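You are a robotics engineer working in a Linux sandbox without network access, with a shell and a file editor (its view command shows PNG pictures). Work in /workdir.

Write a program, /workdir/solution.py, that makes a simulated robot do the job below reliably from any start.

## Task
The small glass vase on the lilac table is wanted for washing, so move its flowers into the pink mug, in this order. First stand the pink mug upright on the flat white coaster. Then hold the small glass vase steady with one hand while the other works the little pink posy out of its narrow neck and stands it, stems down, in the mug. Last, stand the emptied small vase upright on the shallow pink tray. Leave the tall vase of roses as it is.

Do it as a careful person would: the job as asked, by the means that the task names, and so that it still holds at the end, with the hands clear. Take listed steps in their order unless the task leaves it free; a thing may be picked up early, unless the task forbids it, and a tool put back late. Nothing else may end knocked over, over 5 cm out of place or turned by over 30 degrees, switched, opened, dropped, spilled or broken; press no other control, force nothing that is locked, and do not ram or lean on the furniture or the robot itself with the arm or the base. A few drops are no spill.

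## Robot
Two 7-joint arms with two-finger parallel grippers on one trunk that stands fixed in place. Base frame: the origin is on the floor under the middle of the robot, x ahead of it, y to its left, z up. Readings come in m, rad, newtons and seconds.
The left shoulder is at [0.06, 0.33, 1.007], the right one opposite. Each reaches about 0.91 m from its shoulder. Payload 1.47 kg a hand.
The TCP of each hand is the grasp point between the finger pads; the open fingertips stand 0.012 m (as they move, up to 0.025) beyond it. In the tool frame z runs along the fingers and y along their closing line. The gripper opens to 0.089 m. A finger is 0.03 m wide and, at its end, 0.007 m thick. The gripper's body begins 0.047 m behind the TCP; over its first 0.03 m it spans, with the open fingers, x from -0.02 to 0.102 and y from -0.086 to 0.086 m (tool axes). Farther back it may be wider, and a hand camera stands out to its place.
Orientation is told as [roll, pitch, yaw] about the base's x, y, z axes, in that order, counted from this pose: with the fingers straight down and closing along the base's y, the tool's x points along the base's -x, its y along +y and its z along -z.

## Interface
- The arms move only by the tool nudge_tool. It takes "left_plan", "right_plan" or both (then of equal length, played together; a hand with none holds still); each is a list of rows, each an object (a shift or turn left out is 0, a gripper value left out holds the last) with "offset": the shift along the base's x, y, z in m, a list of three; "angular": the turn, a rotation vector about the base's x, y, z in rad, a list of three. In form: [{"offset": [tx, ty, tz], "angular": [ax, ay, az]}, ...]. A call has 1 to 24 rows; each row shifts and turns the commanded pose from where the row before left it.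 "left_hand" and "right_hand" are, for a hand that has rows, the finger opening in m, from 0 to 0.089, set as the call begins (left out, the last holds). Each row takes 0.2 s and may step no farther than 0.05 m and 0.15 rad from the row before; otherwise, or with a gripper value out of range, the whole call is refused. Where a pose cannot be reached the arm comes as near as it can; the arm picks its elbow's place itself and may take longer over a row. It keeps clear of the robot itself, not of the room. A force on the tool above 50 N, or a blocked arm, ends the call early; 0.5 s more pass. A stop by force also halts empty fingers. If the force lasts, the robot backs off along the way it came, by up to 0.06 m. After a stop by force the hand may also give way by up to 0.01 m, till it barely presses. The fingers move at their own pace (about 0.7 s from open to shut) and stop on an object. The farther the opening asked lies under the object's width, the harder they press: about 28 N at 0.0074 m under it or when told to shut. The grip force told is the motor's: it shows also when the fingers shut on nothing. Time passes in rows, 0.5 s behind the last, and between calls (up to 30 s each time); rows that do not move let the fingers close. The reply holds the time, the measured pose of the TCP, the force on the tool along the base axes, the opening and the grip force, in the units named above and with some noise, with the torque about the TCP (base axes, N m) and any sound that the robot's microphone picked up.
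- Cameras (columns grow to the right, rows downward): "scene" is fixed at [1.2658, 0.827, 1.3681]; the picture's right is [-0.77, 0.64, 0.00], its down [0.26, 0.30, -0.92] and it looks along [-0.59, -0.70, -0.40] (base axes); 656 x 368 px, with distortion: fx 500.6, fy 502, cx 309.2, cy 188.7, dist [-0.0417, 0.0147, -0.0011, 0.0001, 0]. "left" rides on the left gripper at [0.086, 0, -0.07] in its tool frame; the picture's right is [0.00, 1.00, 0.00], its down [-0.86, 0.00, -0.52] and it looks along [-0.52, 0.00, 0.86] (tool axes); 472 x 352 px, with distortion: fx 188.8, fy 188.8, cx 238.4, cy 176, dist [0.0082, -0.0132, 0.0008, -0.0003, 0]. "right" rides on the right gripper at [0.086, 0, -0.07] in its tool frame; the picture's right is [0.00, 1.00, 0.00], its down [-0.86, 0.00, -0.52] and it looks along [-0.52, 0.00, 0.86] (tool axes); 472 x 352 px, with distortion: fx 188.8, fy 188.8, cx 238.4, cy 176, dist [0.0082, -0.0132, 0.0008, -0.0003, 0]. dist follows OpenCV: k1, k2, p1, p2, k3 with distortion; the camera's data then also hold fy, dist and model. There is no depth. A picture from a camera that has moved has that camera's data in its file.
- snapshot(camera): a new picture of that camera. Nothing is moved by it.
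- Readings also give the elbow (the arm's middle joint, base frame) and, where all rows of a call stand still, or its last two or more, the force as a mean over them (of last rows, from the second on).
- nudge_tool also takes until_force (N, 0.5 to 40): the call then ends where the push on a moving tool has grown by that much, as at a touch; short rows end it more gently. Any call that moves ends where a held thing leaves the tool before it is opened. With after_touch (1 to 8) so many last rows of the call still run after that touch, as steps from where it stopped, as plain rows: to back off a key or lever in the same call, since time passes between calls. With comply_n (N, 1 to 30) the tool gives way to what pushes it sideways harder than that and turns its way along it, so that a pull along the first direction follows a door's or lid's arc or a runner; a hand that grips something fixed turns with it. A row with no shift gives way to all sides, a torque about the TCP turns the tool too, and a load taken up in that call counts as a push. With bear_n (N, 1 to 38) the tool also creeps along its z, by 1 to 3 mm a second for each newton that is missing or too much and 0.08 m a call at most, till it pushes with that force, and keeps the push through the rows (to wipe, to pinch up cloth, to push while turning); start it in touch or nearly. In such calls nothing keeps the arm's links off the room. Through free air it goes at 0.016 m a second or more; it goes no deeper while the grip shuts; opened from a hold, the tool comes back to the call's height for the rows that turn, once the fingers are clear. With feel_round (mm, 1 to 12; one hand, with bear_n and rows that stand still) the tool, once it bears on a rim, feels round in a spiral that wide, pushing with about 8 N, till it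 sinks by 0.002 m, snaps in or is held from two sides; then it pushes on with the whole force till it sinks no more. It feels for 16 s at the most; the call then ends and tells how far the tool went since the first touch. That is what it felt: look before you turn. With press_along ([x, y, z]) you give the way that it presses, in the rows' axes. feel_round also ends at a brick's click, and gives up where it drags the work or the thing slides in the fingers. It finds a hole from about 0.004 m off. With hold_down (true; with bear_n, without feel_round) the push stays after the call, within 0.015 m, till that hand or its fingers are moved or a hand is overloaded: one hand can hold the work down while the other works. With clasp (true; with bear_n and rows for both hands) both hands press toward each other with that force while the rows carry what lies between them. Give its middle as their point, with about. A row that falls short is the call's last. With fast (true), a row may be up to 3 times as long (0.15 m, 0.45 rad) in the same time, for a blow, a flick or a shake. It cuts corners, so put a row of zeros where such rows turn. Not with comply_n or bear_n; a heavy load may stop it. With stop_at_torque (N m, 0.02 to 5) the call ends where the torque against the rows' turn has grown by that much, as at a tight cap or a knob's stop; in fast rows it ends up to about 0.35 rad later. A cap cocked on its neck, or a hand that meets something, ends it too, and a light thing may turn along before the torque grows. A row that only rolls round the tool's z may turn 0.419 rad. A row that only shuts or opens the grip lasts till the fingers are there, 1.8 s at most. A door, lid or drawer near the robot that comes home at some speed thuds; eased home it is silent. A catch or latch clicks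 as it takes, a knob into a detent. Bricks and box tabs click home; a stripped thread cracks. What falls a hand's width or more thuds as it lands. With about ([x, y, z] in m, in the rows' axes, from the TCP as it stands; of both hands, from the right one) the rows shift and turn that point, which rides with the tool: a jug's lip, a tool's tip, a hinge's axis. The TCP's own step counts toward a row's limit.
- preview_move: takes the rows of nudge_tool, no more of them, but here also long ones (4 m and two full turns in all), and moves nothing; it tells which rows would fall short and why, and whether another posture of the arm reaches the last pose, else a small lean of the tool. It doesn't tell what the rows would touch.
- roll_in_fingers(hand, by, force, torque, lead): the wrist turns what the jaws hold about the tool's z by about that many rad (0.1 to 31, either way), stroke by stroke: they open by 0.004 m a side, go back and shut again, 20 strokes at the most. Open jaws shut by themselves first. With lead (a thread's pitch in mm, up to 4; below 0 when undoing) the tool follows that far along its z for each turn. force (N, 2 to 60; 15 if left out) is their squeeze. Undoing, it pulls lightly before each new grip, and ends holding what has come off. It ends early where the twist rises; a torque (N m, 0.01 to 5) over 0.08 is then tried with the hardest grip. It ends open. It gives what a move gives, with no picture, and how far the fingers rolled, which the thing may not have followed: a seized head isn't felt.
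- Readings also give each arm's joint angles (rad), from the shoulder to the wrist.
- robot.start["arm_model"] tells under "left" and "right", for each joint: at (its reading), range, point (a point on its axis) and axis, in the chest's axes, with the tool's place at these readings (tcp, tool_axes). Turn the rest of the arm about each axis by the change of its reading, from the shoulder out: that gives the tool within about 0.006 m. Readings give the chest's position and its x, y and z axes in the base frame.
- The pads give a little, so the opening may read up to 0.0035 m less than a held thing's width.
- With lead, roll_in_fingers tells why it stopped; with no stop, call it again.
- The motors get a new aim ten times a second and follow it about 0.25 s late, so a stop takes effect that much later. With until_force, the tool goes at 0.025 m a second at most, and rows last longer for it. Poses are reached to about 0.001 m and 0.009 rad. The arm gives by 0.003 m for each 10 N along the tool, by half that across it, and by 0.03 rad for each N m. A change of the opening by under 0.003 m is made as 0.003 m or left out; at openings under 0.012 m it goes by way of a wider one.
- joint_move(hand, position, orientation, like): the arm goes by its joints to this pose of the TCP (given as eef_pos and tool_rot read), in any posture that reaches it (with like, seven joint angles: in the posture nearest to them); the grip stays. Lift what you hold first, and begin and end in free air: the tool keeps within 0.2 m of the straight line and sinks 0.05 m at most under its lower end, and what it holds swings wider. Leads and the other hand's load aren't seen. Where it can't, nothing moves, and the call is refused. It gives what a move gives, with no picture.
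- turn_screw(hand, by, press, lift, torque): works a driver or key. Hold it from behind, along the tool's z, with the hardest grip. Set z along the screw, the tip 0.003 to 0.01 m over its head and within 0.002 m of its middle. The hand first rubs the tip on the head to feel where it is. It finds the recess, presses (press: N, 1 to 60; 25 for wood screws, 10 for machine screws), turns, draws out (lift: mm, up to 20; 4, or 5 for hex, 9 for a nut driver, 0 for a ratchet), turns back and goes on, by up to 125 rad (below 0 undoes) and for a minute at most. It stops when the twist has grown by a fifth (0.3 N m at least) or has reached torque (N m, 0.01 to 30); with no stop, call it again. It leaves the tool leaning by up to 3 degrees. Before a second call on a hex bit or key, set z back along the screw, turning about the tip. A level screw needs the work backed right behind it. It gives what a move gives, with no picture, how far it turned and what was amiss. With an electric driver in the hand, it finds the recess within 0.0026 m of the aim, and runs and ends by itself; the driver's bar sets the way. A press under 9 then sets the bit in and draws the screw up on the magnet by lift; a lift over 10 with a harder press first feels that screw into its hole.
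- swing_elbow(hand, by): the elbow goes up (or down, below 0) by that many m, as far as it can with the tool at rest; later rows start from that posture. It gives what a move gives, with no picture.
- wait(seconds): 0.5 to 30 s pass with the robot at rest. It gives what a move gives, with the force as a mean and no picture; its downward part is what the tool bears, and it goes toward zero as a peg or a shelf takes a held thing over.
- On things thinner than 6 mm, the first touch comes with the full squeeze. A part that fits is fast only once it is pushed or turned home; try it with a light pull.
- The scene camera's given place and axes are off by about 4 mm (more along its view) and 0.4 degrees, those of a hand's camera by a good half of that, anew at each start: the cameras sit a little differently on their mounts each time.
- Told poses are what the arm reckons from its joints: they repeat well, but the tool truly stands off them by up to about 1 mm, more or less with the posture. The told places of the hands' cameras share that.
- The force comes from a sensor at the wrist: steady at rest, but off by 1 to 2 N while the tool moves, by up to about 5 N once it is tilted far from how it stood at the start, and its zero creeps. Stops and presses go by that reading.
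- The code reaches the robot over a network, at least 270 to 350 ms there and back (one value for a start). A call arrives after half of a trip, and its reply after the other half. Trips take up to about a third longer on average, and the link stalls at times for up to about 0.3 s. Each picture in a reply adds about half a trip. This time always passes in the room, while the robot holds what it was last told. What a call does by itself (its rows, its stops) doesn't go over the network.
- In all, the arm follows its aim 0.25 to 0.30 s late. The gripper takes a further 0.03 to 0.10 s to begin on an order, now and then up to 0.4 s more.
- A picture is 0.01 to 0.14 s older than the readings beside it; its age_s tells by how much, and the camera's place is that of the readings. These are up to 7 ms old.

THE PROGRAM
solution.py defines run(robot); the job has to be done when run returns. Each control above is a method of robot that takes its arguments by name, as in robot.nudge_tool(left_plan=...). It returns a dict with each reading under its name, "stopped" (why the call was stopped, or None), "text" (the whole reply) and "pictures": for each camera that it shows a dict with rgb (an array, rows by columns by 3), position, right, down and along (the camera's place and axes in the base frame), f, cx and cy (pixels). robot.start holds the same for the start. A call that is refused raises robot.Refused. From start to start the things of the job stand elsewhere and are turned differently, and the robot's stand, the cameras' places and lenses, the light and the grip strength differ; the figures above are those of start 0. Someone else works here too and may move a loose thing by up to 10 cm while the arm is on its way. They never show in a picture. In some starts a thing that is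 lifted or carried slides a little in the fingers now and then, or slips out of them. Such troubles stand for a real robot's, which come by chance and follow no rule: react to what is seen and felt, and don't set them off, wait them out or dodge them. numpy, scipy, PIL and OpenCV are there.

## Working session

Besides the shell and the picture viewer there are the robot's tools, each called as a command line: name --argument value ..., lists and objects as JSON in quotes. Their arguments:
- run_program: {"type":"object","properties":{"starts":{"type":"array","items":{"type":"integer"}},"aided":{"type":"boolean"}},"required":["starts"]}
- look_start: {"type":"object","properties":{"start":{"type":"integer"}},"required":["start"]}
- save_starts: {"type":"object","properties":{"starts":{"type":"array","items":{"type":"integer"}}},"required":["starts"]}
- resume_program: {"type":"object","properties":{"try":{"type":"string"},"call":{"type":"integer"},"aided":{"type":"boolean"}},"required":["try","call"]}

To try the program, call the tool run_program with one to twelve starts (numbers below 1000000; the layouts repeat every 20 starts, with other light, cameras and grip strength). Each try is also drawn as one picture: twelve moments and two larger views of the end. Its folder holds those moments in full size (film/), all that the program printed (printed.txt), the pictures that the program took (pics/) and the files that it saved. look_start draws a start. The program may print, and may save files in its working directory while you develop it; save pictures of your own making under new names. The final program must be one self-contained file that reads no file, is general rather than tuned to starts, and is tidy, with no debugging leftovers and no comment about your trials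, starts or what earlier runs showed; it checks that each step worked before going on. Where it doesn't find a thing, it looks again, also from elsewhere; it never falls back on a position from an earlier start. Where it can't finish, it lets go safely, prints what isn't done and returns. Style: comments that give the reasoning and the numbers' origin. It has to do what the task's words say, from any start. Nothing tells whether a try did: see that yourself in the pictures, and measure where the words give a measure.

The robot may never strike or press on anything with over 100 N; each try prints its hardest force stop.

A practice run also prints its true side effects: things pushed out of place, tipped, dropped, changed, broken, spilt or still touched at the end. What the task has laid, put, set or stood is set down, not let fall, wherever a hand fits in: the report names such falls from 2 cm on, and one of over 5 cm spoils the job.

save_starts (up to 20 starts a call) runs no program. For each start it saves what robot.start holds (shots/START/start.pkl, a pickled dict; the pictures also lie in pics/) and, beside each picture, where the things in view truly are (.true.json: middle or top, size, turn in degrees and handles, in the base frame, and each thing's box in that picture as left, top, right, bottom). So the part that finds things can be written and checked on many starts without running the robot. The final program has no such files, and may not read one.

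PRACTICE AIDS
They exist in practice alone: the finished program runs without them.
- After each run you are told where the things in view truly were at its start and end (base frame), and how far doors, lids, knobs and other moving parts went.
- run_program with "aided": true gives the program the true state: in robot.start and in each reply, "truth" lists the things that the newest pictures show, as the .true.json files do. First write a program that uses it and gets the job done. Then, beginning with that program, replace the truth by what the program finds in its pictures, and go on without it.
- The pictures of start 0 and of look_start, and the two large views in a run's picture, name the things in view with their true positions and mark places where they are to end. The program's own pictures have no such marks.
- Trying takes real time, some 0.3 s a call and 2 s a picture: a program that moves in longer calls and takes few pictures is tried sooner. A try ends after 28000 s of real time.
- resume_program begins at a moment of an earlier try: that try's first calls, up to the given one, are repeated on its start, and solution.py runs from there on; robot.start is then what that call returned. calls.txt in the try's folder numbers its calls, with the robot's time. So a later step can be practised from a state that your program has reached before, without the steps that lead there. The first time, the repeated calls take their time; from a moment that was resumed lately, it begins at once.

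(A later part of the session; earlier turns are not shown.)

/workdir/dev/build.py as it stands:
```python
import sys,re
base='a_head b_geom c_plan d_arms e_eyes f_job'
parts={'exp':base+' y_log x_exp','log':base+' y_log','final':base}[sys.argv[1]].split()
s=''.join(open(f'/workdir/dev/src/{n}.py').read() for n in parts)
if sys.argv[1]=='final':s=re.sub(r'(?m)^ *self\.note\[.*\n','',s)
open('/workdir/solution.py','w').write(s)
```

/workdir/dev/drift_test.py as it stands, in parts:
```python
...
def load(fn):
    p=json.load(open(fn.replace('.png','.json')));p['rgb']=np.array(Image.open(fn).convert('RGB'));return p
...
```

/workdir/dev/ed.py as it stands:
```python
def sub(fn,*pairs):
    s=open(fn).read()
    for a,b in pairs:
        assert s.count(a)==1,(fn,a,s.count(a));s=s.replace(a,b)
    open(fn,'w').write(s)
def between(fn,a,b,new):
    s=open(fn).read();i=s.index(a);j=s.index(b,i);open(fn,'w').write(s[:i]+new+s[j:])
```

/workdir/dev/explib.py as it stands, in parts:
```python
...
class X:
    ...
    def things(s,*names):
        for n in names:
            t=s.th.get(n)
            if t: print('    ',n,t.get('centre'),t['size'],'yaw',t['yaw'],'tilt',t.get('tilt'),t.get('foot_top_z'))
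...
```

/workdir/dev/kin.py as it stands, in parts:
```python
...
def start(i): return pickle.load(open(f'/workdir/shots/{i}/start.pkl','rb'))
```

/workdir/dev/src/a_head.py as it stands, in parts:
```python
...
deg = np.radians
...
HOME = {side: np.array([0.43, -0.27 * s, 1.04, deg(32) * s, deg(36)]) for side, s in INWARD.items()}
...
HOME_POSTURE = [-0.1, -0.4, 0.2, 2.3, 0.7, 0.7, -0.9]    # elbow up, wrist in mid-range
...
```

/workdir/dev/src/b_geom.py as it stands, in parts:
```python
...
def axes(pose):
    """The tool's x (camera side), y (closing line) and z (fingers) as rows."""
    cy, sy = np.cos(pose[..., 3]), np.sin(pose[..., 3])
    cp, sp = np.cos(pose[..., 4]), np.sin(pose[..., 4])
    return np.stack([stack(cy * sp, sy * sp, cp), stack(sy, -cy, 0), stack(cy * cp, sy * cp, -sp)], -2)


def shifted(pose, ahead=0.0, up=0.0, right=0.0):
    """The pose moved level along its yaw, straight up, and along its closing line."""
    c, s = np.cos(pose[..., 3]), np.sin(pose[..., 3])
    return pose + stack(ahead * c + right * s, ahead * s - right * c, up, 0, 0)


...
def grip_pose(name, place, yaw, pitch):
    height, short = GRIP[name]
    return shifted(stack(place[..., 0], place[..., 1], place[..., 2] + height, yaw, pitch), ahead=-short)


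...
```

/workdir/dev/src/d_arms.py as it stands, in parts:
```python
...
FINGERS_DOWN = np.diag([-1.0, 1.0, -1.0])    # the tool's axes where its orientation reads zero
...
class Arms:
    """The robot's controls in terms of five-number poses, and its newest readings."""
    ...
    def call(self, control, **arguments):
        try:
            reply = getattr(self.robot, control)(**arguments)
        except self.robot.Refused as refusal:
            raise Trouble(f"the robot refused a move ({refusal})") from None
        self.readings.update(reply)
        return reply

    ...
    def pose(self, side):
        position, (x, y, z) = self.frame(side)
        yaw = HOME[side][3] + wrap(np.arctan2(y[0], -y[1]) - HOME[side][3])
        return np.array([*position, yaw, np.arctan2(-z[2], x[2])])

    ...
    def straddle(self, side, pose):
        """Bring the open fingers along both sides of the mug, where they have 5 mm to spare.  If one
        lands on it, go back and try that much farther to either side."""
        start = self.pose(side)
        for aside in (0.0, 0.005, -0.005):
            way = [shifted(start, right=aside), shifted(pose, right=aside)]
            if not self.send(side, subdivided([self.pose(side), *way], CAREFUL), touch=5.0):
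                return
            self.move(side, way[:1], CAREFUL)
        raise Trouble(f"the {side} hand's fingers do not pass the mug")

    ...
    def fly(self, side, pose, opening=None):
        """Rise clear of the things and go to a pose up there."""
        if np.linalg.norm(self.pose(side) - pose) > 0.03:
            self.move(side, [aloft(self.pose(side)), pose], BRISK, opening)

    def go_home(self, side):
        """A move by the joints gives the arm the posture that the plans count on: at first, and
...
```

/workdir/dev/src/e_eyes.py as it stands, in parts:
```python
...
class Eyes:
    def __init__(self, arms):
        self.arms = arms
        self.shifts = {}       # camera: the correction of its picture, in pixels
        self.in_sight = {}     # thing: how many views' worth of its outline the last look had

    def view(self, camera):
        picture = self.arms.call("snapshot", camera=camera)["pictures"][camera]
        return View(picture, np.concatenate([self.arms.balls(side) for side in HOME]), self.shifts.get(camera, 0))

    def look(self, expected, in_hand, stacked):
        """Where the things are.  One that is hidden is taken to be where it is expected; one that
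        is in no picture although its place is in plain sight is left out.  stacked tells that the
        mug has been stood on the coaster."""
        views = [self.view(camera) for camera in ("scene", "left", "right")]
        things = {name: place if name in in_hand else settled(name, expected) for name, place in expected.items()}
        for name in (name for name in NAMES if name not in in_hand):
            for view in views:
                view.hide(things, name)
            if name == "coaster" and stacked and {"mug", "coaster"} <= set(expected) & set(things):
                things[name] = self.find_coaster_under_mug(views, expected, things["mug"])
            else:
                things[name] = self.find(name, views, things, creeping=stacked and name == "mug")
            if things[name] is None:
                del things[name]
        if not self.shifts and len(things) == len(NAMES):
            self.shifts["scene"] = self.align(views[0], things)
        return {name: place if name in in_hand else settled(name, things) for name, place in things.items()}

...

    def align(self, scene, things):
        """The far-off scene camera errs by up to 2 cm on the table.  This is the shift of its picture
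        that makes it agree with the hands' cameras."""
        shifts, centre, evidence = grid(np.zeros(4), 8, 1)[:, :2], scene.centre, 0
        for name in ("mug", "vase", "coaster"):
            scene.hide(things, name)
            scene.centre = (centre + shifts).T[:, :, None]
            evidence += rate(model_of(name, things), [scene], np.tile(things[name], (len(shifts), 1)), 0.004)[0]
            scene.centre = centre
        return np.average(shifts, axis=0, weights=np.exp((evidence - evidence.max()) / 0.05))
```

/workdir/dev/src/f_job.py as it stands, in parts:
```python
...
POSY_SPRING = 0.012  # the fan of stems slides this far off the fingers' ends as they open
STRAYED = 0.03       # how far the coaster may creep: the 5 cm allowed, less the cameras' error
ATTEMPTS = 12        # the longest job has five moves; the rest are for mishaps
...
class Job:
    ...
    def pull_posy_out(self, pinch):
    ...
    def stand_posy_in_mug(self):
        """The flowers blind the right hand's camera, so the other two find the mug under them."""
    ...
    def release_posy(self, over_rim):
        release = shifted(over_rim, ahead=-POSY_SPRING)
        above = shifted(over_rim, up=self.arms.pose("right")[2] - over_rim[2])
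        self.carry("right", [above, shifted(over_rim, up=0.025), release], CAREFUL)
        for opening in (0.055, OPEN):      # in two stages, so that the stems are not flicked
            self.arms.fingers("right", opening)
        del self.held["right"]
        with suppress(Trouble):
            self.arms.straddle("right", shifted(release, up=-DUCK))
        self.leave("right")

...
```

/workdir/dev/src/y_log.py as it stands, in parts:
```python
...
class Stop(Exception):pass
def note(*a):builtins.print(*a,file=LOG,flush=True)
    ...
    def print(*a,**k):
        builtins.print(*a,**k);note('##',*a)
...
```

```bash
cd /workdir/dev; export OMP_NUM_THREADS=1; grep -nE "REL|^##|^END|look" ../runs/038_start110/log.txt | sed -E 's/ (coa|mug)\[[^]]*\] y-?[0-9]+ t[01]\b//g' | cut -c1-220 | sed -n 1,50p; cat relstat.py; python relstat.py 035 | tail -40
```

```text
4:look 0  h 5,2 m 1,0 v 1,0 t -0,-4 c -1,0
6:look 1  h 2,4 m -0,2 v 0,2 t -3,-0 c -0,-1
8:look 2  h -11,13 m -0,3 v -1,2 t -3,1 c 1,-2
12:## Starting over: the vase slipped from the left hand.
16:look 3  h 2,3 m 0,1 v -0,-0 t -1,-4 c 0,-1
18:look 4  h -3,0 m 0,3 v -1,0 t -3,-0 c -0,-1
20:look 5  h -11,9 m -1,4 v -2,1 t -3,0 c 1,-2
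24:look 6  h 12,4 m 0,3 v* 1,1 t -3,1 c -0,-1
29:look 7  h 5,5 m 0,1 v -0,-1 t -2,-4 c -1,-1
31:look 8  h -5,8 m 0,-2 v -1,-1 t -1,-5 c -0,-1
33:look 9  h -4,8 m 0,-3 v -2,-1 t -0,-5 c -1,-1
38:look 10  h -3,9 m* 3,2 v 1,-1 t -0,-6 c -0,-1
43:look 11  h -4,8 m* 4,3 v 1,-2 t 0,-5 c 1,-1
45:look 12  h -1,11 m* 4,3 v -0,3 t -3,-6 c 1,-1
47:look 13  h -7,26 m* 4,3 v -0,3 t -7,-16 BAD c 1,-1
56:89 144s pull_posy_out/approach r (744 4 843 y58 p0) o62 F[0, 0, 0] REL(f86 s12 u-6) t23
57:look 14  h 4,13 m 1,-4 v* -1,3 t -3,-18 BAD c -3,-9
58:93 150s move_posy/pull_posy_out r (792 90 845 y58 p-0) o62 F[0, 0, 0] vase[786 75 797] y-100 t5 posy[804 89 845] y-44 t31 REL(f7 s5 u0) t31
59:94 153s pull_posy_out/fingers r (792 90 847 y58 p-0) o17 F[0, -1, 3] vase[786 76 797] y-101 t9 posy[809 106 854] y-35 t41 REL(f23 s-0 u7) t41
60:95 158s pull_posy_out/carry r (785 71 923 y58 p0) o16 F[0, 0, 0] vase[786 75 796] y-101 t3 posy[804 89 928] y-31 t22 REL(f25 s0 u5) t22
61:96 161s stand_posy_in_mug/carry r (840 -141 955 y43 p-0) o16 F[0, 1, 0] posy[863 -128 961] y-47 t22 REL(f25 s-0 u6) t22
63:look 15  h* -17,-7 m 1,-6 v* -1,3 t -7,-18 BAD c -3,-10
64:100 166s release_posy/carry r (822 -141 877 y43 p0) o15 F[0, 1, 0] posy[845 -127 883] y-49 t17 REL(f27 s-0 u6) t17
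65:101 168s release_posy/fingers r (822 -140 877 y43 p0) o55 F[0, 0, 0] posy[858 -134 861] y-91 t47 REL(f35 s15 u-16) t47
66:102 170s release_posy/fingers r (822 -140 877 y43 p0) o89 F[0, 0, 1] posy[861 -134 861] y-75 t50 REL(f36 s16 u-16) t50
67:103 172s release_posy/straddle r (822 -140 850 y43 p0) o89 F[0, 0, 0] REL(f35 s16 u11) t49
68:104 175s leave/let_go r (753 -205 850 y43 p0) o89 F[0, 0, 1] REL(f130 s16 u11) t49
70:look 16  h 32,-7 BAD m 0,-3 v* -1,3 t 1,1 c -4,-6
72:look 17  h 35,-5 BAD m 2,-1 v* 0,3 t -4,2 c -3,-5
78:look 18  h 36,-3 BAD m 2,2 -9° v -1,-2 t -3,-5 c -2,-2
80:look 19  h 34,2 BAD m 1,2 -9° v -0,-3 t -2,-5 c -3,-2
82:look 20  h 43,-10 BAD m 4,3 -13° v 0,-4 t -1,-5 c -1,-1
90:look 21  h 35,-7 BAD m 1,1 -10° v -1,-3 t -1,-5 c -3,-4
91:## Done: the posy stands in the mug on the coaster, and the vase on the tray.
92:END coaster drift 11 mug-coa 15 posy tilt 49 posy-mug 31 vase-tray 4 vase tilt 1
import glob,re,sys,numpy as np
rows=[]
for d in sorted(glob.glob('/workdir/runs/0[2-9][0-9]_*')):
    n=int(d.split('/')[-1][:3])
    if n not in(28,29,33,35,36,38) and n<39:continue
    if len(sys.argv)>1 and n<int(sys.argv[1]):continue
    try:t=open(d+'/log.txt').read().split('\n')
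    except Exception:continue
    mug=posy=None;seq=[];prev=None
    for l in t:
        a=re.search(r' mug\[(\S+) (\S+) (\S+)\] y(\S+) t(\d+)',l);b=re.search(r' posy\[(\S+) (\S+) (\S+)\] y(\S+) t(\d+)',l)
        if a:mug=np.array(a.groups(),float);r=np.radians(mug[3]);mug[:2]-=19*np.array([np.cos(r),np.sin(r)])
        if b:posy=np.array(b.groups(),float)
        m=re.match(r'\d+ \d+s (\S+) r \((\S+) (\S+) (\S+) y(\S+) p\S+\) o(\d+).*REL\(f(\S+) s(\S+) u(\S+)\) t(\d+)',l)
        if m and mug is not None:
            p=np.array(m.groups()[1:],float);y=np.radians(p[3]);A=np.array([[np.cos(y),np.sin(y)],[np.sin(y),-np.cos(y)]])
            h=A@(p[:2]-mug[:2]);cur=(h,h+p[5:7],p[2]+p[7],p[8],p[4],(posy[3]-p[3])%360)
            if re.search('(stand_posy_in_mug|release_posy)/',m[1]) and p[2]<890:
                if 'carry' in m[1]:seq=[cur]
                else:seq.append(cur)
    if len(seq)>2:
        e=(re.findall(r'posy tilt (\d+)','\n'.join(t)) or ['-1'])[0]
        rows.append((seq[0][1][0],'%-8s rel%3.0f hand(%3.0f %3.0f) '%(d.split('/')[-1].replace('_start','_'),seq[0][5],*seq[0][0])+' | '.join('o%2.0f(%3.0f %3.0f z%3.0f t%2.0f)'%(s[4],*s[1],s[2],s[3]) for s in seq[:4])+' END '+e+' <<<'*(int(e)>12)))
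for r in sorted(rows):print(r[1])
038_85   rel153 hand(-22   2) o32(-13   2 z875 t 5) | o55( -6  10 z868 t 8) | o89(-11  23 z875 t 7) | o89( -8  21 z851 t 7) END 7
035_89   rel153 hand(-22   2) o32(-13   2 z876 t 4) | o55( -8   6 z868 t 7) | o89(-10  18 z874 t 4) | o89(-10  12 z840 t 3) END 4
035_86   rel151 hand(-22   3) o33(-13   2 z874 t 4) | o55( -9   6 z867 t 8) | o89(-11  19 z873 t 2) | o89( -9  11 z843 t 4) END 4
038_103  rel262 hand(-21  -1) o18(-13  -1 z884 t 1) | o55(-16  -3 z874 t 5) | o89(-15  14 z871 t15) | o89(-15  12 z851 t 1) END 1
038_96   rel270 hand(-19   2) o23(-12   2 z882 t 4) | o54( -9  -4 z874 t 7) | o89(-13   2 z868 t 3) | o88(-12   1 z842 t 5) END 3
035_84   rel151 hand(-19   1) o33(-12   1 z874 t 5) | o54( -5   8 z868 t 8) | o88(-10  23 z876 t 7) | o88(-10  22 z852 t 6) END 7
036_80   rel151 hand(-20   5) o32(-12   4 z875 t 4) | o55( -8  10 z867 t 7) | o89( -9  25 z875 t 6) | o89(-10  22 z852 t 5) END 3
038_92   rel151 hand(-18  -3) o33(-12  -3 z875 t 6) | o55( -8   1 z866 t 9) | o89( -9  13 z869 t 3) | o89(  1   1 z848 t15) END 5
036_90   rel152 hand(-21  19) o33(-11  17 z873 t 1) | o55(-10  24 z874 t 6) | o89(-17  37 z887 t28) | o89(-16  37 z885 t30) END 167 <<<
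038_87   rel202 hand(-18   4) o16(-11   4 z888 t 7) | o55(-15  -3 z872 t 4) | o88(-15 -20 z876 t11) | o89(-14 -17 z852 t 5) END 4
036_95   rel151 hand(-19   1) o33(-11   0 z874 t 3) | o55( -6  10 z868 t 7) | o89( -8  26 z876 t 8) | o89(-10  23 z852 t 5) END 5
036_99   rel151 hand(-18  -2) o33(-10  -2 z874 t 5) | o55( -8   2 z865 t 9) | o88( -8  16 z869 t 1) | o89( -7  11 z842 t 4) END 4
036_93   rel201 hand(-22   3) o31(-10   1 z879 t11) | o54(-10   1 z873 t10) | o89(-15  13 z871 t 3) | o88( -6  14 z841 t 4) END 3
038_81   rel204 hand(-19  -1) o35( -9  -0 z875 t 8) | o54(-10  -1 z873 t 8) | o88(  0  -3 z842 t 5) | o88( -1  -2 z842 t 5) END 5
038_114  rel204 hand(-19   1) o34( -8   2 z877 t 8) | o55( -9  -1 z874 t 7) | o89(-15 -12 z873 t 9) | o89( -8  -5 z842 t 8) END 6
038_88   rel277 hand(-20   4) o22( -8   6 z883 t 7) | o55(-10   4 z874 t 5) | o89(-12  19 z872 t14) | o89(-12  19 z850 t 6) END 6
036_97   rel153 hand(-19   3) o33( -8   1 z874 t 2) | o54( -7   9 z868 t 6) | o88( -9  24 z876 t 7) | o88( -9  22 z852 t 5) END 5
038_98   rel278 hand(-14   2) o18( -8   0 z883 t 4) | o55( -7   0 z872 t 9) | o89( 10  10 z845 t11) | o89( 16   5 z839 t 4) END 4
035_82   rel152 hand(-18   5) o32( -8   6 z874 t 5) | o55( -5  13 z869 t 4) | o89( -8  28 z877 t 9) | o89( -8  23 z851 t 5) END 5
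036_94   rel278 hand(-17   3) o18( -7   3 z884 t 4) | o56( -4  -4 z869 t12) | o89( -2   7 z844 t 6) | o89( -2   3 z842 t 4) END 4
036_91   rel184 hand(-18  -1) o30( -3  -2 z877 t 9) | o55(  6   7 z866 t 9) | o89(  9   4 z842 t 4) | o89(  9   4 z841 t 3) END 3
038_110  rel268 hand(-25   7) o15(  2   7 z883 t17) | o55( 11  21 z861 t47) | o89( 12  22 z861 t50) | o89( 11  22 z861 t49) END 49 <<<
```

```bash
cd /workdir/dev; cp -r src src_bak4; cat > /tmp/e.py <<'EOF'
import sys; sys.path.insert(0,'/workdir/dev')
from ed import *
sub('src/d_arms.py',("for aside in (0.0, 0.005, -0.005):","for aside in (0.0, -0.005, 0.005):"))
sub('src/e_eyes.py',
("""        self.in_sight = {}     # thing: how many views' worth of its outline the last look had
""","""        self.in_sight = {}     # thing: how many views' worth of its outline the last look had
        self.views = {}        # camera: its view in the last look
"""),
("""        views = [self.view(camera) for camera in ("scene", "left", "right")]
""","""        self.views = {camera: self.view(camera) for camera in ("scene", "left", "right")}
        views = list(self.views.values())
"""),
("self.align(views[0], things)","self.align(self.views[\"scene\"], things)"),
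("""    def align(self, scene, things):""","""    def posy_at_fingertips(self):
        \"\"\"If the right hand has the stems well between its pads, the flower heads hang over the fingers
        and fill 3 % or more of the picture's lower part, where those are.  Else they fill next to none.\"\"\"
        petals = self.views["right"].maps["petals"]
        return petals[round(0.57 * len(petals)):].mean() < 0.01

    def align(self, scene, things):"""))
sub('src/f_job.py',
("""STRAYED = 0.03 ""","""POSY_DRAG = 0.003    # a flower head rides along on the right finger as that opens, so aim this far left
AT_TIPS = 0.017      # stems that are held by the very ends of the fingers lie this much farther ahead
STRAYED = 0.03 """),
("""        release = shifted(over_rim, ahead=-POSY_SPRING)
""","""        \"\"\"The stems go straight down into the mug's middle.  Only then does the hand draw back.\"\"\"
        release = shifted(over_rim, ahead=-POSY_SPRING - AT_TIPS * self.eyes.posy_at_fingertips(), right=-POSY_DRAG)
"""))
EOF
python /tmp/e.py; sed -n 85,100p ../runs/038_start110/calls.txt | cut -c1-150; cat x_exp_034.py | head -40; python - <<'EOF'
import pickle,numpy as np
L=pickle.load(open('/workdir/runs/038_start110/looks.pkl','rb'))
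for i in (14,15):
    print(L[i]['where'],{k:np.round(v,3).tolist() for k,v in L[i]['got'].items()},L[i]['shifts'])
EOF
```

```text
85 129.7 s nudge_tool
86 133.0 s nudge_tool
87 138.3 s joint_move
88 141.8 s nudge_tool
89 144.4 s nudge_tool
90 144.8 s snapshot
91 145.3 s snapshot
92 145.9 s snapshot
93 150.5 s nudge_tool
94 152.6 s nudge_tool
95 157.5 s nudge_tool
96 160.8 s nudge_tool
97 161.2 s snapshot
98 161.8 s snapshot
99 162.3 s snapshot
100 166.0 s nudge_tool

LIMIT=400
def trials(job,side,yaw,pitch,home,rng):
    A=job.arms
    def rows(*moves):
        plan=[{'offset':[0,0,dz/1000/n]} for dz,n in moves for _ in range(n)]
        A.call('nudge_tool',**{side+'_plan':plan});return A.readings[side+'_force'][2]
    def regrip():
        T=true_things(TH);grip=grip_pose('mug',np.r_[T['mug'][:2],TABLE+.004,0],yaw,pitch)
        if apart(grip,A.pose(side))>0.003:A.move(side,[grip],CAREFUL,None)
        A.fingers(side,.07)
    def seat(first):
        if not first:
            regrip();d=(home-true_things(TH)['coaster'])[:2]
            if np.hypot(*d)>.012:
                p=shifted(A.pose(side),up=-.002);q=p.copy();q[:2]+=d;A.send(side,subdivided([A.pose(side),p,q],.003))
            A.send(side,subdivided([A.pose(side),shifted(A.pose(side),up=.01)],0.01))
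        A.call('snapshot',camera=side);T=true_things(TH)
        p=A.pose(side);p[:2]+=(toward_handle(T['coaster'],T['mug'][3],-.006)-T['mug'])[:2]
        A.send(side,subdivided([A.pose(side),p],CAREFUL))
        p[2]=TABLE+GRIP['mug'][0];A.lower_until_touch(side,p)
    def watch(m,F=0):
        f=A.readings[side+'_force'][2];A.fingers(side,OPEN);f0=A.readings[side+'_force'][2]
        c=_creep(job.eyes,side,true_things(TH)['mug']);T=true_things(TH);h=T['mug'][3];R=np.array([[np.cos(h),-np.sin(h)],[np.sin(h),np.cos(h)]])
        note('## X %s px %.2f Fmid %.1f Fend %.1f off%s at%s'%(m,c,F and F-f0,f-f0,np.round(R.T@(T['mug']-T['coaster'])[:2]*1000).astype(int),np.round(1000*T['coaster'][:2]).astype(int)))
        return c>.25
    seat(True);rocking=watch('-')
    for m in [m for k in range(9) for m in rng.permutation(['L1','L2','L3','H','W'])]:
        while not rocking or apart(true_things(TH)['coaster'],home)>.04:
            seat(False);rocking=watch('-')
        regrip();F=0
        if m=='L1':F=rows((2,2),(0,2));rows((-2,6))
        if m=='L2':F=rows((5,3),(0,2));rows((-5,12))
        if m=='L3':F=rows((2,2),(0,2))
        if m=='H':F=rows((-9,4),(0,3));rows((9,10))
        if m=='W':F=rows((0,14))
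        rocking=watch(m,F)
def _run(robot):
    job=Job(robot);A=job.arms;job.made_room=True;job.survey()
    th=job.things
['pull_posy_out', 'approach'] {'heads': [0.815, 0.068, 0.875, 0.0], 'mug': [0.846, -0.136, 0.765, 0.404], 'vase': [0.785, 0.078, 0.76, 0.163], 'tray': [0.647, 0.102, 0.761, 1.559], 'coaster': [0.856, -0.132, 0.761, 0.934]} {'scene': array([-2.59773116,  3.15126311])}
['move_posy', 'stand_posy_in_mug'] {'heads': [0.846, -0.136, 0.984, 0.747], 'mug': [0.839, -0.129, 0.765, 0.474], 'vase': [0.785, 0.078, 0.76, 0.164], 'tray': [0.643, 0.102, 0.761, 1.524], 'coaster': [0.848, -0.125, 0.761, 0.934]} {'scene': array([-2.59773116,  3.15126311])}
```

```bash
cd /workdir/dev; cat > src/x_exp.py <<'EOF'

def _run(robot):
    job=Job(robot);A=job.arms
    job.things={k:np.array(v) for k,v in {'heads': [0.815, 0.068, 0.875, 0.0], 'mug': [0.846, -0.136, 0.765, 0.404], 'vase': [0.785, 0.078, 0.76, 0.163], 'tray': [0.647, 0.102, 0.761, 1.559], 'coaster': [0.856, -0.132, 0.761, 0.934]}.items()}
    job.eyes.shifts={'scene':np.array([-2.6,3.15])}
    job.held={'left':'vase','right':'stems'};job.at_grip=dict(job.held);job.turn={'left':0.};job.way_back={'left':[],'right':[]}
    job.stacked=True;job.looked_at=145.9;job.seat=job.things['mug']
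    A.home_joints={s:np.array(HOME_POSTURE) for s in HOME}
    job.stand_posy_in_mug()
    note('## tips',job.eyes.posy_at_fingertips())
    job.look();A.call('wait',seconds=3);job.look()
EOF
python build.py exp
```

```text
(no output)
```

resume_program --try "038_start110" --call 95 --aided true

```text
start 110: the program ran to its end; ended at 154 s after 1 calls; force stops 0; side effects: bud vase is still touched; picture: runs/039_start110/film.png
truly, at the start (base frame, m): mug middle [0.541, -0.06, 0.808], turned -80.0 degrees; coaster middle [0.874, -0.125, 0.763], turned 53.0 degrees; small glass vase middle [0.75, -0.06, 0.795], turned -90.0 degrees; pink posy middle [0.75, -0.066, 0.835], turned -90.0 degrees; staff mug top [0.538, -0.042, 0.768], turned -80.0 degrees; nib drying tray middle [0.65, 0.12, 0.768], turned -90.0 degrees
truly, at the end (base frame, m): mug middle [0.864, -0.124, 0.812], turned 26.0 degrees; coaster middle [0.86, -0.124, 0.763], turned 56.0 degrees; small glass vase middle [0.786, 0.075, 0.796], turned -100.0 degrees; pink posy middle [0.8, 0.065, 0.837], turned -103.0 degrees; staff mug top [0.848, -0.132, 0.772], turned 26.0 degrees; nib drying tray middle [0.65, 0.12, 0.768], turned -90.0 degrees; lilac table near leaf first support bar middle [0.817, 0.24, 0.691], slid to 0.0 (shut 0.0, open 0.42)
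truly, parts that move: lilac table near leaf first support bar slides from 0 (shut) to 420 (open) mm: 0 at the start, 0 to 0 on the way, 0 at the end; lilac table near leaf second support bar slides from 0 (shut) to 420 (open) mm: 0 at the start, 0 to 0 on the way, 0 at the end
CRASH
```

```bash
cd /workdir/dev; ls ../runs | tail -3; cat ../runs/039_start110/log.txt | cut -c1-220
```

```text
038_start96
038_start98
039_start110
start  mug[865 -124 813] y27 t0 coa[861 -124 763] y56 t0 vase[786 75 796] y-100 t3 posy[800 65 837] y-103 t23 tray[650 120 768] y-90 t1
1 153s stand_posy_in_mug/carry r (839 -141 957 y43 p-0) o0 F[0, 0, 0] REL(f117 s-180 u-120) t23
Traceback (most recent call last):
  File "solution.py", line 1505, in run
    try:_run(robot)
        ~~~~^^^^^^^
  File "solution.py", line 1520, in _run
    job.stand_posy_in_mug()
    ~~~~~~~~~~~~~~~~~~~~~^^
  File "solution.py", line 1364, in stand_posy_in_mug
    self.carry("right", way[1:-1], STEADY)
    ~~~~~~~~~~^^^^^^^^^^^^^^^^^^^^^^^^^^^^
  File "solution.py", line 1193, in carry
    raise Trouble(f"the {name} slipped from the {side} hand")
<run_path>.Trouble: the stems slipped from the right hand
## CRASH
END coaster drift 1 mug-coa 16 posy tilt 23 posy-mug 191 vase-tray 143 vase tilt 3
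```

```bash
cd /workdir/dev; ls ../runs/039_start110 ../runs/039_start110/film; cat ../runs/039_start110/calls.txt | tail -12; cat pinchstat.py; export OMP_NUM_THREADS=1; python pinchstat.py | tail -50
```

```text
../runs/039_start110:
calls.txt
film
film.png
log.txt
looks.pkl
printed.txt
solution.py

../runs/039_start110/film:
00_0s.png
01_10s.png
02_24s.png
03_43s.png
04_54s.png
05_65s.png
06_78s.png
07_95s.png
08_108s.png
09_130s.png
10_145s.png
11_154s.png
85 129.7 s nudge_tool
86 133.0 s nudge_tool
87 133.4 s joint_move
88 136.8 s nudge_tool
89 139.3 s nudge_tool
90 139.6 s snapshot
91 140.2 s snapshot
92 140.8 s snapshot
93 143.1 s nudge_tool
94 144.8 s nudge_tool
95 149.7 s nudge_tool
96 153.3 s nudge_tool
import glob,re
exec(open('showlook.py').read().split("if __name__")[0])
for d in sorted(glob.glob('/workdir/runs/0[23][0-9]_*')):
    if d.split('/')[-1][:3] not in('028','029','033','035','036','038') and int(d.split('/')[-1][:3])<39:continue
    try:t=open(d+'/log.txt').read();Ls=pickle.load(open(d+'/looks.pkl','rb'))
    except Exception:continue
    g=lambda pat:(re.findall(pat+r'.* o(\d+) .*REL\((.*?)\) t(\d+)',t) or [('','','')])[-1]
    seq=[g(r'pull_posy_out/approach r'),g(r'move_posy/pull_posy_out r'),g('pull_posy_out/fingers r'),g('pull_posy_out/carry r'),g('/straddle r')]
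    L=[L for L in Ls if 'vase' in L['in_hand'] and 'heads' not in L['in_hand'] and L['where'][-1]=='approach']
    if not L or not seq[1][0]:continue
    L=L[-1];p=FakeArms(L).pose('right');A=axes(p)[[2,1],:2];h=A@(L['got'].get('heads',L['got']['vase'])-L['got']['vase'])[:2]*1000
    rel=(L['truth']['pink posy']['yaw']-np.degrees(p[3]))%360
    print(d.split('/')[-1].replace('_start','_'),'rel%3.0f seen(f%3.0f s%3.0f)'%(rel,*h),' | '.join('o%s %s t%s'%s for s in seq),'END t',(re.findall(r'posy tilt (\d+)',t) or [''])[0])
028_45 rel222 seen(f -1 s  1) o62 f79 s1 u-7 t0 | o62 f2 s-4 u-6 t21 | o33 f4 s-1 u-2 t20 | o33 f9 s-1 u-3 t4 | o88 f16 s-11 u-7 t6 END t 6
028_47 rel223 seen(f  3 s -0) o62 f78 s1 u-9 t0 | o62 f-2 s3 u-5 t20 | o35 f5 s-1 u2 t27 | o34 f10 s0 u-0 t7 | o89 f14 s7 u-7 t3 END t 3
028_48 rel233 seen(f 22 s  2) o62 f94 s3 u-4 t21 | o62 f7 s2 u2 t28 | o17 f21 s-0 u11 t41 | o17 f23 s1 u8 t18 | o89 f32 s1 u-8 t5 END t 5
028_54 rel165 seen(f -7 s  6) o62 f76 s3 u-8 t1 | o62 f6 s7 u3 t28 | o34 f6 s1 u2 t28 | o32 f12 s2 u-1 t12 | o89 f15 s-0 u-8 t4 END t 5
029_41 rel224 seen(f -7 s -3) o62 f80 s-2 u-9 t0 | o62 f-2 s4 u-6 t20 | o35 f5 s-0 u2 t27 | o18 f13 s-1 u6 t4 | o88 f19 s-4 u-9 t7 END t 7
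029_44 rel188 seen(f -1 s -2) o62 f82 s-1 u-8 t0 | o62 f-1 s-4 u-6 t19 | o33 f3 s1 u-1 t22 | o33 f8 s-1 u-3 t4 | o89 f42 s1 u8 t45 END t 45
029_46 rel203 seen(f-16 s 15) o62 f74 s9 u-9 t21 | o62 f0 s-1 u-10 t21 | o30 f4 s1 u2 t16 | o18 f9 s-0 u7 t5 | o88 f-9 s110 u-23 t165 END t 165
029_50 rel183 seen(f  6 s 11) o62 f76 s3 u-8 t0 | o62 f-3 s2 u-7 t20 | o34 f2 s0 u-1 t23 | o33 f8 s-1 u-3 t6 | o88 f21 s-8 u-7 t3 END t 4
029_51 rel247 seen(f -2 s -0) o62 f80 s2 u-9 t0 | o62 f1 s1 u-9 t22 | o30 f2 s2 u0 t14 | o29 f5 s1 u2 t4 | o89 f8 s-1 u-7 t3 END t 3
029_52 rel193 seen(f  4 s -2) o62 f80 s0 u-8 t0 | o62 f-0 s-4 u-6 t21 | o33 f4 s-0 u-1 t21 | o32 f8 s-1 u-1 t4 | o89 f22 s5 u-3 t18 END t 3
029_55 rel182 seen(f  1 s  0) o62 f78 s-1 u-8 t0 | o62 f-2 s-3 u-7 t18 | o33 f2 s1 u-1 t22 | o33 f8 s0 u-3 t3 | o89 f11 s17 u2 t3 END t 3
029_56 rel192 seen(f  2 s -1) o62 f80 s2 u-8 t0 | o62 f1 s-4 u-5 t23 | o33 f4 s0 u-1 t22 | o31 f9 s0 u1 t5 | o89 f13 s0 u-8 t5 END t 5
029_60 rel189 seen(f -4 s -2) o62 f81 s-4 u-9 t0 | o62 f2 s-6 u-7 t15 | o34 f4 s-1 u-1 t19 | o33 f9 s-2 u-2 t3 | o89 f9 s15 u-4 t1 END t 4
029_63 rel237 seen(f -4 s -0) o62 f78 s5 u-8 t0 | o62 f-3 s7 u-5 t21 | o24 f5 s3 u10 t22 | o17 f8 s2 u9 t6 | o88 f5 s-15 u2 t4 END t 5
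033_64 rel242 seen(f -2 s -0) o62 f79 s2 u-8 t0 | o62 f3 s5 u0 t26 | o30 f5 s-0 u4 t25 | o27 f9 s-1 u2 t7 | o89 f16 s-2 u-8 t4 END t 4
033_66 rel189 seen(f-10 s 11) o62 f78 s1 u-10 t0 | o62 f2 s-2 u-5 t22 | o33 f4 s0 u-2 t22 | o33 f10 s-1 u-4 t4 | o89 f16 s13 u2 t5 END t 3
033_70 rel228 seen(f -5 s  3) o61 f77 s1 u-8 t0 | o62 f-1 s4 u-5 t20 | o37 f6 s-4 u-0 t26 | o18 f13 s-3 u5 t4 | o89 f35 s15 u18 t43 END t 44
033_71 rel249 seen(f -6 s -1) o62 f79 s1 u-9 t0 | o62 f1 s1 u-7 t23 | o24 f3 s3 u6 t17 | o18 f6 s-0 u6 t2 | o89 f28 s2 u-9 t3 END t 4
033_73 rel224 seen(f -8 s  1) o62 f77 s2 u-11 t0 | o62 f-1 s4 u-4 t21 | o16 f6 s-0 u14 t25 | o16 f7 s-0 u12 t7 | o89 f4 s-17 u3 t3 END t 3
033_75 rel177 seen(f  0 s  2) o62 f79 s-0 u-8 t1 | o62 f2 s-2 u-6 t20 | o33 f3 s0 u-1 t20 | o33 f9 s-1 u-2 t3 | o89 f17 s6 u-8 t6 END t 3
033_77 rel210 seen(f -8 s -5) o62 f76 s-0 u-8 t1 | o62 f-2 s1 u-8 t18 | o33 f2 s2 u-1 t23 | o33 f8 s0 u-2 t4 | o  t END t 20
033_78 rel182 seen(f  2 s -1) o62 f82 s-3 u-8 t1 | o62 f-0 s-4 u-7 t19 | o42 f2 s0 u-2 t20 | o33 f10 s-2 u-3 t1 | o89 f11 s17 u2 t5 END t 5
033_83 rel236 seen(f -1 s  1) o62 f77 s4 u-8 t0 | o62 f-2 s5 u-3 t23 | o17 f5 s0 u11 t18 | o16 f5 s0 u9 t5 | o89 f2 s-19 u2 t5 END t 5
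035_82 rel183 seen(f  1 s -0) o62 f83 s-3 u-8 t0 | o62 f1 s-1 u-7 t17 | o33 f4 s1 u-1 t19 | o33 f9 s-1 u-3 t4 | o89 f10 s18 u3 t5 END t 5
035_84 rel160 seen(f -5 s  1) o62 f80 s5 u-8 t0 | o62 f-3 s2 u-8 t19 | o34 f2 s1 u-1 t23 | o33 f7 s0 u-3 t4 | o88 f10 s20 u3 t6 END t 7
035_86 rel189 seen(f  0 s -4) o62 f79 s-2 u-9 t1 | o62 f-3 s-3 u-6 t18 | o33 f2 s1 u0 t24 | o33 f9 s-1 u-2 t5 | o89 f12 s9 u-7 t4 END t 4
035_89 rel207 seen(f-18 s -0) o62 f71 s-11 u-10 t21 | o62 f-4 s6 u-7 t16 | o33 f2 s1 u-0 t24 | o32 f8 s1 u-1 t7 | o89 f12 s9 u-8 t3 END t 4
036_80 rel178 seen(f  3 s  4) o62 f76 s-1 u-8 t0 | o62 f-2 s-4 u-6 t20 | o33 f3 s-0 u1 t23 | o32 f7 s-2 u-1 t4 | o89 f11 s17 u3 t5 END t 3
036_90 rel192 seen(f -8 s -3) o62 f77 s8 u-8 t0 | o62 f2 s-9 u-6 t19 | o33 f4 s-0 u-2 t18 | o33 f10 s-3 u-4 t1 | o89 f8 s19 u7 t23 END t 167
036_91 rel210 seen(f  3 s -0) o62 f79 s7 u-9 t0 | o62 f9 s-0 u2 t29 | o33 f9 s-0 u4 t29 | o30 f15 s-1 u-1 t9 | o89 f27 s5 u-7 t3 END t 3
036_93 rel224 seen(f -4 s  2) o62 f80 s5 u-8 t0 | o62 f0 s8 u-1 t25 | o35 f6 s0 u3 t29 | o32 f12 s-1 u2 t9 | o88 f15 s11 u-7 t4 END t 3
036_94 rel241 seen(f  3 s -1) o62 f75 s3 u-8 t1 | o62 f2 s1 u-6 t23 | o25 f7 s3 u7 t22 | o18 f10 s-0 u7 t4 | o89 f16 s1 u-7 t4 END t 4
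036_95 rel178 seen(f  2 s -0) o62 f83 s-1 u-8 t0 | o62 f-3 s-0 u-8 t18 | o33 f2 s1 u-1 t23 | o33 f8 s-1 u-3 t3 | o89 f11 s17 u3 t5 END t 5
036_97 rel186 seen(f  3 s  0) o62 f76 s4 u-7 t0 | o62 f3 s-5 u-6 t19 | o34 f5 s0 u-1 t21 | o33 f11 s-1 u-3 t3 | o88 f10 s19 u1 t5 END t 5
036_99 rel171 seen(f -1 s -2) o62 f77 s1 u-9 t0 | o62 f-3 s1 u-7 t20 | o43 f1 s1 u-1 t22 | o33 f9 s0 u-3 t5 | o89 f12 s12 u-7 t4 END t 4
038_103 rel246 seen(f  8 s  4) o62 f80 s5 u-8 t0 | o62 f1 s3 u-6 t24 | o30 f2 s2 u1 t18 | o18 f8 s0 u6 t3 | o89 f7 s13 u1 t1 END t 1
038_110 rel199 seen(f  8 s 31) o62 f86 s12 u-6 t23 | o62 f7 s5 u0 t31 | o17 f23 s-0 u7 t41 | o16 f25 s0 u5 t22 | o89 f35 s16 u11 t49 END t 49
038_114 rel219 seen(f -8 s -2) o62 f80 s3 u-7 t0 | o62 f-3 s8 u-3 t22 | o36 f5 s1 u3 t28 | o34 f11 s1 u-1 t8 | o89 f11 s-6 u-6 t8 END t 6
038_81 rel230 seen(f  3 s  0) o62 f82 s0 u-7 t0 | o62 f2 s7 u-1 t26 | o36 f6 s-0 u1 t24 | o35 f11 s2 u-1 t7 | o88 f18 s-0 u-7 t5 END t 5
038_85 rel228 seen(f -7 s -8) o62 f81 s-2 u-10 t0 | o62 f2 s-4 u-4 t22 | o33 f4 s0 u-0 t22 | o33 f9 s-1 u-2 t4 | o89 f14 s19 u2 t7 END t 7
038_87 rel223 seen(f -4 s -6) o62 f76 s4 u-8 t0 | o62 f-4 s4 u-5 t20 | o16 f5 s-0 u13 t26 | o16 f7 s-0 u11 t7 | o89 f5 s-19 u4 t5 END t 4
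038_88 rel248 seen(f -0 s  2) o62 f77 s-0 u-9 t0 | o62 f2 s4 u-3 t26 | o26 f8 s3 u7 t29 | o22 f12 s2 u6 t8 | o89 f9 s14 u1 t6 END t 6
038_92 rel195 seen(f -1 s -1) o62 f78 s3 u-9 t0 | o62 f-2 s-2 u-5 t21 | o34 f2 s0 u-2 t22 | o33 f6 s-1 u-3 t7 | o89 f19 s5 u-1 t15 END t 5
038_96 rel221 seen(f -3 s -1) o62 f81 s1 u-8 t0 | o62 f1 s5 u-3 t21 | o29 f3 s3 u1 t18 | o23 f7 s0 u5 t4 | o88 f6 s-1 u-7 t5 END t 3
038_98 rel247 seen(f -6 s  1) o62 f83 s2 u-9 t0 | o62 f-0 s-1 u-11 t21 | o29 f3 s-0 u2 t17 | o18 f6 s-1 u6 t5 | o89 f30 s1 u-9 t4 END t 4
```

View /workdir/runs/039_start110/film.png

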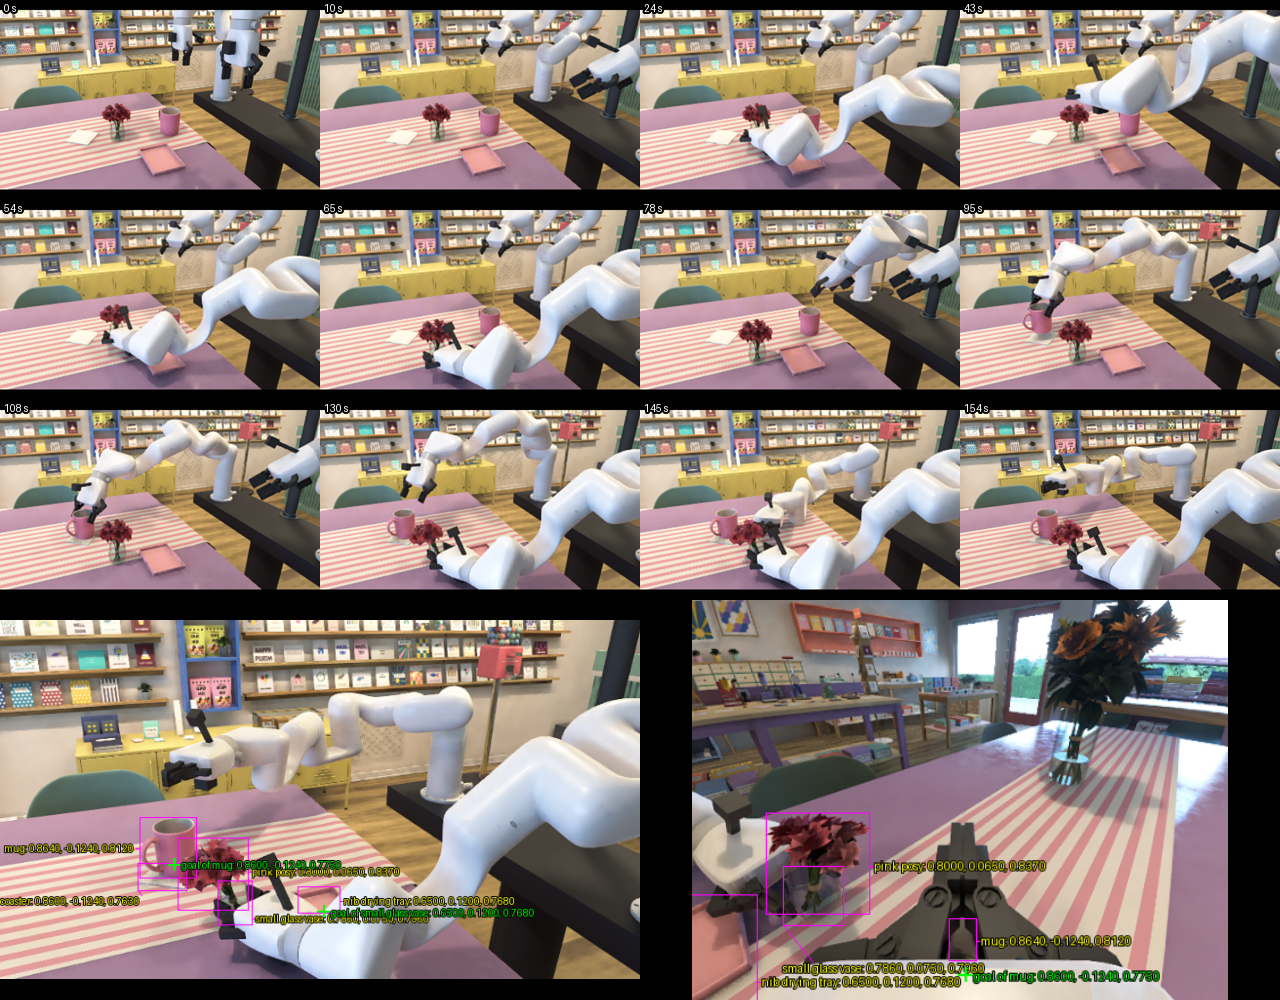

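```bash
cd /workdir/dev; sed -n 44,57p ../runs/038_start110/log.txt | cut -c1-150; python - <<'EOF'
import pickle,numpy as np
L=pickle.load(open('/workdir/runs/038_start110/looks.pkl','rb'))
for i in (0,13,):
    print(L[i]['where'],{k:np.round(v,3).tolist() for k,v in L[i]['got'].items()},L[i]['shifts'],np.round(L[i]['readings']['right_joint angles'],2))
EOF
```

```text
73 111s take/approach l (754 157 993 y-68 p7) o89 F[-4, 1, -2]
look 12  h -1,11 m* 4,3 v -0,3 t -3,-6 c 1,-1
77 115s take/approach l (752 163 831 y-68 p7) o89 F[-4, 1, -3]
look 13  h -7,26 m* 4,3 v -0,3 t -7,-16 BAD c 1,-1
81 121s move_posy/take l (780 89 806 y-69 p7) o89 F[-4, 1, -2]
82 124s take/fingers l (780 89 806 y-69 p7) o56 F[-4, 1, -2]
83 126s move_posy/lower_until_touch l (781 89 805 y-69 p7) o56 F[-4, 0, -2] STOP:touch posy[799 65 837] y-103 t23
84 127s let_go/fingers r (862 -132 848 y34 p50) o89 F[0, 0, 0]
85 130s leave/let_go r (817 -162 911 y34 p50) o89 F[0, 0, 0] mug[875 -126 813] y24 t0 coa[871 -125 763] y53 t0
86 133s leave/go_home r (429 -270 1039 y32 p36) o89 F[0, 0, 0] mug[872 -125 813] y25 t0 coa[868 -125 763] y54 t0
87 138s leave/go_home r (431 -271 1040 y32 p36) o89 F[0, 0, 0] mug[868 -123 812] y26 t0 coa[864 -124 763] y55 t0
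88 142s pull_posy_out/approach r (745 5 1000 y58 p0) o62 F[0, 0, 0]
89 144s pull_posy_out/approach r (744 4 843 y58 p0) o62 F[0, 0, 0] mug[863 -123 813] y27 t0 coa[860 -123 763] y56 t0 REL(f86 s12 u-6) t23
look 14  h 4,13 m 1,-4 v* -1,3 t -3,-18 BAD c -3,-9
['run', 'survey'] {'heads': [0.755, -0.064, 0.875, 0.0], 'mug': [0.538, -0.041, 0.761, -1.396], 'vase': [0.751, -0.06, 0.761, 0.0], 'tray': [0.65, 0.116, 0.761, 1.568], 'coaster': [0.873, -0.125, 0.761, 0.854]} {} [-0.25 -0.9   0.22  2.84  1.22  0.69 -1.4 ]
['take', 'approach'] {'heads': [0.78, 0.094, 0.875, 0.0], 'mug': [0.864, -0.13, 0.767, 0.403], 'vase': [0.786, 0.077, 0.761, 0.169], 'tray': [0.643, 0.104, 0.761, 1.586], 'coaster': [0.874, -0.126, 0.761, 0.934]} {'scene': array([-2.59773116,  3.15126311])} [-2.64 -1.18  2.52  0.93  1.25  0.69 -1.02]
```

```bash
cd /workdir/dev; cat > src/x_exp.py <<'EOF'

def _run(robot):
    job=Job(robot);A=job.arms
    job.things={k:np.array(v) for k,v in {'heads': [0.8, 0.07, 0.875, 0.0], 'mug': [0.858, -0.13, 0.765, 0.404], 'vase': [0.786, 0.077, 0.76, 0.163], 'tray': [0.647, 0.11, 0.761, 1.559], 'coaster': [0.868, -0.126, 0.761, 0.934]}.items()}
    job.eyes.shifts={'scene':np.array([-2.6,3.15])}
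    job.held={'left':'vase'};job.at_grip=dict(job.held);job.turn={'left':0.};job.way_back={'left':[],'right':[]}
    job.stacked=True;job.looked_at=125.9;job.seat=job.things['mug']
    note('joints',np.round(A.readings['right_joint angles'],2))
    A.go_home('right')
    note('joints',np.round(A.readings['right_joint angles'],2))
    job.pull_posy_out(grip_pose('stems',job.things['vase'],deg(58),0.))
    job.stand_posy_in_mug()
    note('## tips',job.eyes.posy_at_fingertips())
    job.look();A.call('wait',seconds=3);job.look()
EOF
python build.py exp
```

```text
(no output)
```

resume_program --try "038_start110" --call 86 --aided true

```text
start 110: the program ran to its end; ended at 134 s after 1 calls; force stops 0; side effects: bud vase is still touched; picture: runs/040_start110/film.png
truly, at the start (base frame, m): mug middle [0.541, -0.06, 0.808], turned -80.0 degrees; coaster middle [0.874, -0.125, 0.763], turned 53.0 degrees; small glass vase middle [0.75, -0.06, 0.795], turned -90.0 degrees; pink posy middle [0.75, -0.066, 0.835], turned -90.0 degrees; staff mug top [0.538, -0.042, 0.768], turned -80.0 degrees; nib drying tray middle [0.65, 0.12, 0.768], turned -90.0 degrees
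truly, at the end (base frame, m): mug middle [0.872, -0.125, 0.813], turned 25.0 degrees; coaster middle [0.868, -0.124, 0.763], turned 55.0 degrees; small glass vase middle [0.787, 0.075, 0.797], turned -100.0 degrees; pink posy middle [0.8, 0.065, 0.837], turned -103.0 degrees; staff mug top [0.856, -0.132, 0.772], turned 25.0 degrees; nib drying tray middle [0.65, 0.12, 0.768], turned -90.0 degrees; lilac table near leaf first support bar middle [0.817, 0.24, 0.691], slid to 0.0 (shut 0.0, open 0.42)
truly, parts that move: lilac table near leaf first support bar slides from 0 (shut) to 420 (open) mm: 0 at the start, 0 to 0 on the way, 0 at the end; lilac table near leaf second support bar slides from 0 (shut) to 420 (open) mm: 0 at the start, 0 to 0 on the way, 0 at the end
CRASH
```

```bash
cd /workdir/dev; cat ../runs/040_start110/log.txt | sed -E 's/ (coa)\[[^]]*\] y-?[0-9]+ t[01]\b//g'| cut -c1-220
```

```text
start  mug[872 -125 813] y25 t0 vase[786 75 797] y-100 t3 posy[800 65 837] y-103 t23 tray[650 120 768] y-90 t1
joints [-2.74  0.96  2.78  2.94  0.37  0.29 -0.82]
Traceback (most recent call last):
  File "solution.py", line 1505, in run
    try:_run(robot)
        ~~~~^^^^^^^
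  File "solution.py", line 1520, in _run
    A.go_home('right')
    ~~~~~~~~~^^^^^^^^^
  File "solution.py", line 665, in go_home
    self.call("joint_move", hand=side, position=HOME[side][:3].tolist(),
    ~~~~~~~~~^^^^^^^^^^^^^^^^^^^^^^^^^^^^^^^^^^^^^^^^^^^^^^^^^^^^^^^^^^^
  File "solution.py", line 1459, in call
    rep=_call(self,control,**a);NC[0]+=1
  File "solution.py", line 567, in call
    raise Trouble(f"the robot refused a move ({refusal})") from None
<run_path>.Trouble: the robot refused a move (it found no way there; nothing moved)
## CRASH
END coaster drift 0 mug-coa 15 posy tilt 23 posy-mug 194 vase-tray 143 vase tilt 3
```

```bash
cd /workdir/dev; grep -l "refused a move" ../runs/0*/log.txt ../runs/0*/printed.txt 2>/dev/null; grep -c joint_move ../runs/03[568]*/calls.txt | awk -F: '{printf "%s ",$2}'; echo; python - <<'EOF'
import pickle
s=pickle.load(open('/workdir/shots/0/start.pkl','rb'))
for j in s['arm_model']['right']['joints'] if 'joints' in s['arm_model']['right'] else s['arm_model']['right']: print(j)
EOF
cat > src/x_exp.py <<'EOF'

def _run(robot):
    A=Arms(robot)
    J=lambda:np.round(A.readings['right_joint angles'],2)
    def jm(pose,like,what):
        rotation = Rotation.from_matrix(axes(pose).T @ FINGERS_DOWN)
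        try:
            A.call("joint_move", hand='right', position=pose[:3].tolist(),orientation=rotation.as_euler("xyz").tolist(), like=like)
            note('##',what,'ok',J(),np.round(A.readings['right_elbow'],2));return True
        except Trouble as t:note('##',what,t);return False
    note('## joints',J(),np.round(A.readings['right_elbow'],2))
    H=HOME['right']
    for k in range(4):
        if jm(H,HOME_POSTURE,'same'):return
    for d in ([0.1,0,0,0,0],[0.15,0,0.08,0,0],[0,-.1,0.05,0,0],[.1,-.1,0,0,.3]):
        A.fly('right',H+d);note('## at',d,J())
        if jm(H,HOME_POSTURE,'from afar'):return
EOF
python build.py exp
```

```text
../runs/040_start110/log.txt
2 3 3 3 5 10 2 2 4 4 4 3 4 3 3 2 2 3 5 2 3 4 
at
range
point
axis
slides
tcp
tool_axes
```

resume_program --try "038_start110" --call 86 --aided true

```text
start 110: the program ran to its end; ended at 139 s after 1 calls; force stops 0; side effects: bud vase is still touched; picture: runs/041_start110/film.png
truly, at the start (base frame, m): mug middle [0.541, -0.06, 0.808], turned -80.0 degrees; coaster middle [0.874, -0.125, 0.763], turned 53.0 degrees; small glass vase middle [0.75, -0.06, 0.795], turned -90.0 degrees; pink posy middle [0.75, -0.066, 0.835], turned -90.0 degrees; staff mug top [0.538, -0.042, 0.768], turned -80.0 degrees; nib drying tray middle [0.65, 0.12, 0.768], turned -90.0 degrees
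truly, at the end (base frame, m): mug middle [0.868, -0.124, 0.812], turned 26.0 degrees; coaster middle [0.865, -0.124, 0.763], turned 56.0 degrees; small glass vase middle [0.786, 0.075, 0.796], turned -100.0 degrees; pink posy middle [0.8, 0.065, 0.837], turned -103.0 degrees; staff mug top [0.852, -0.131, 0.772], turned 26.0 degrees; nib drying tray middle [0.65, 0.12, 0.768], turned -90.0 degrees
```

```bash
cd /workdir/dev; grep '##' ../runs/041_start110/log.txt | cut -c1-220
```

```text
## joints [-2.74  0.96  2.78  2.94  0.37  0.29 -0.82] [-0.13 -0.43  1.21]
## same ok [-0.25 -0.9   0.22  2.84  1.22  0.69 -1.4 ] [-0.13 -0.27  1.23]
```

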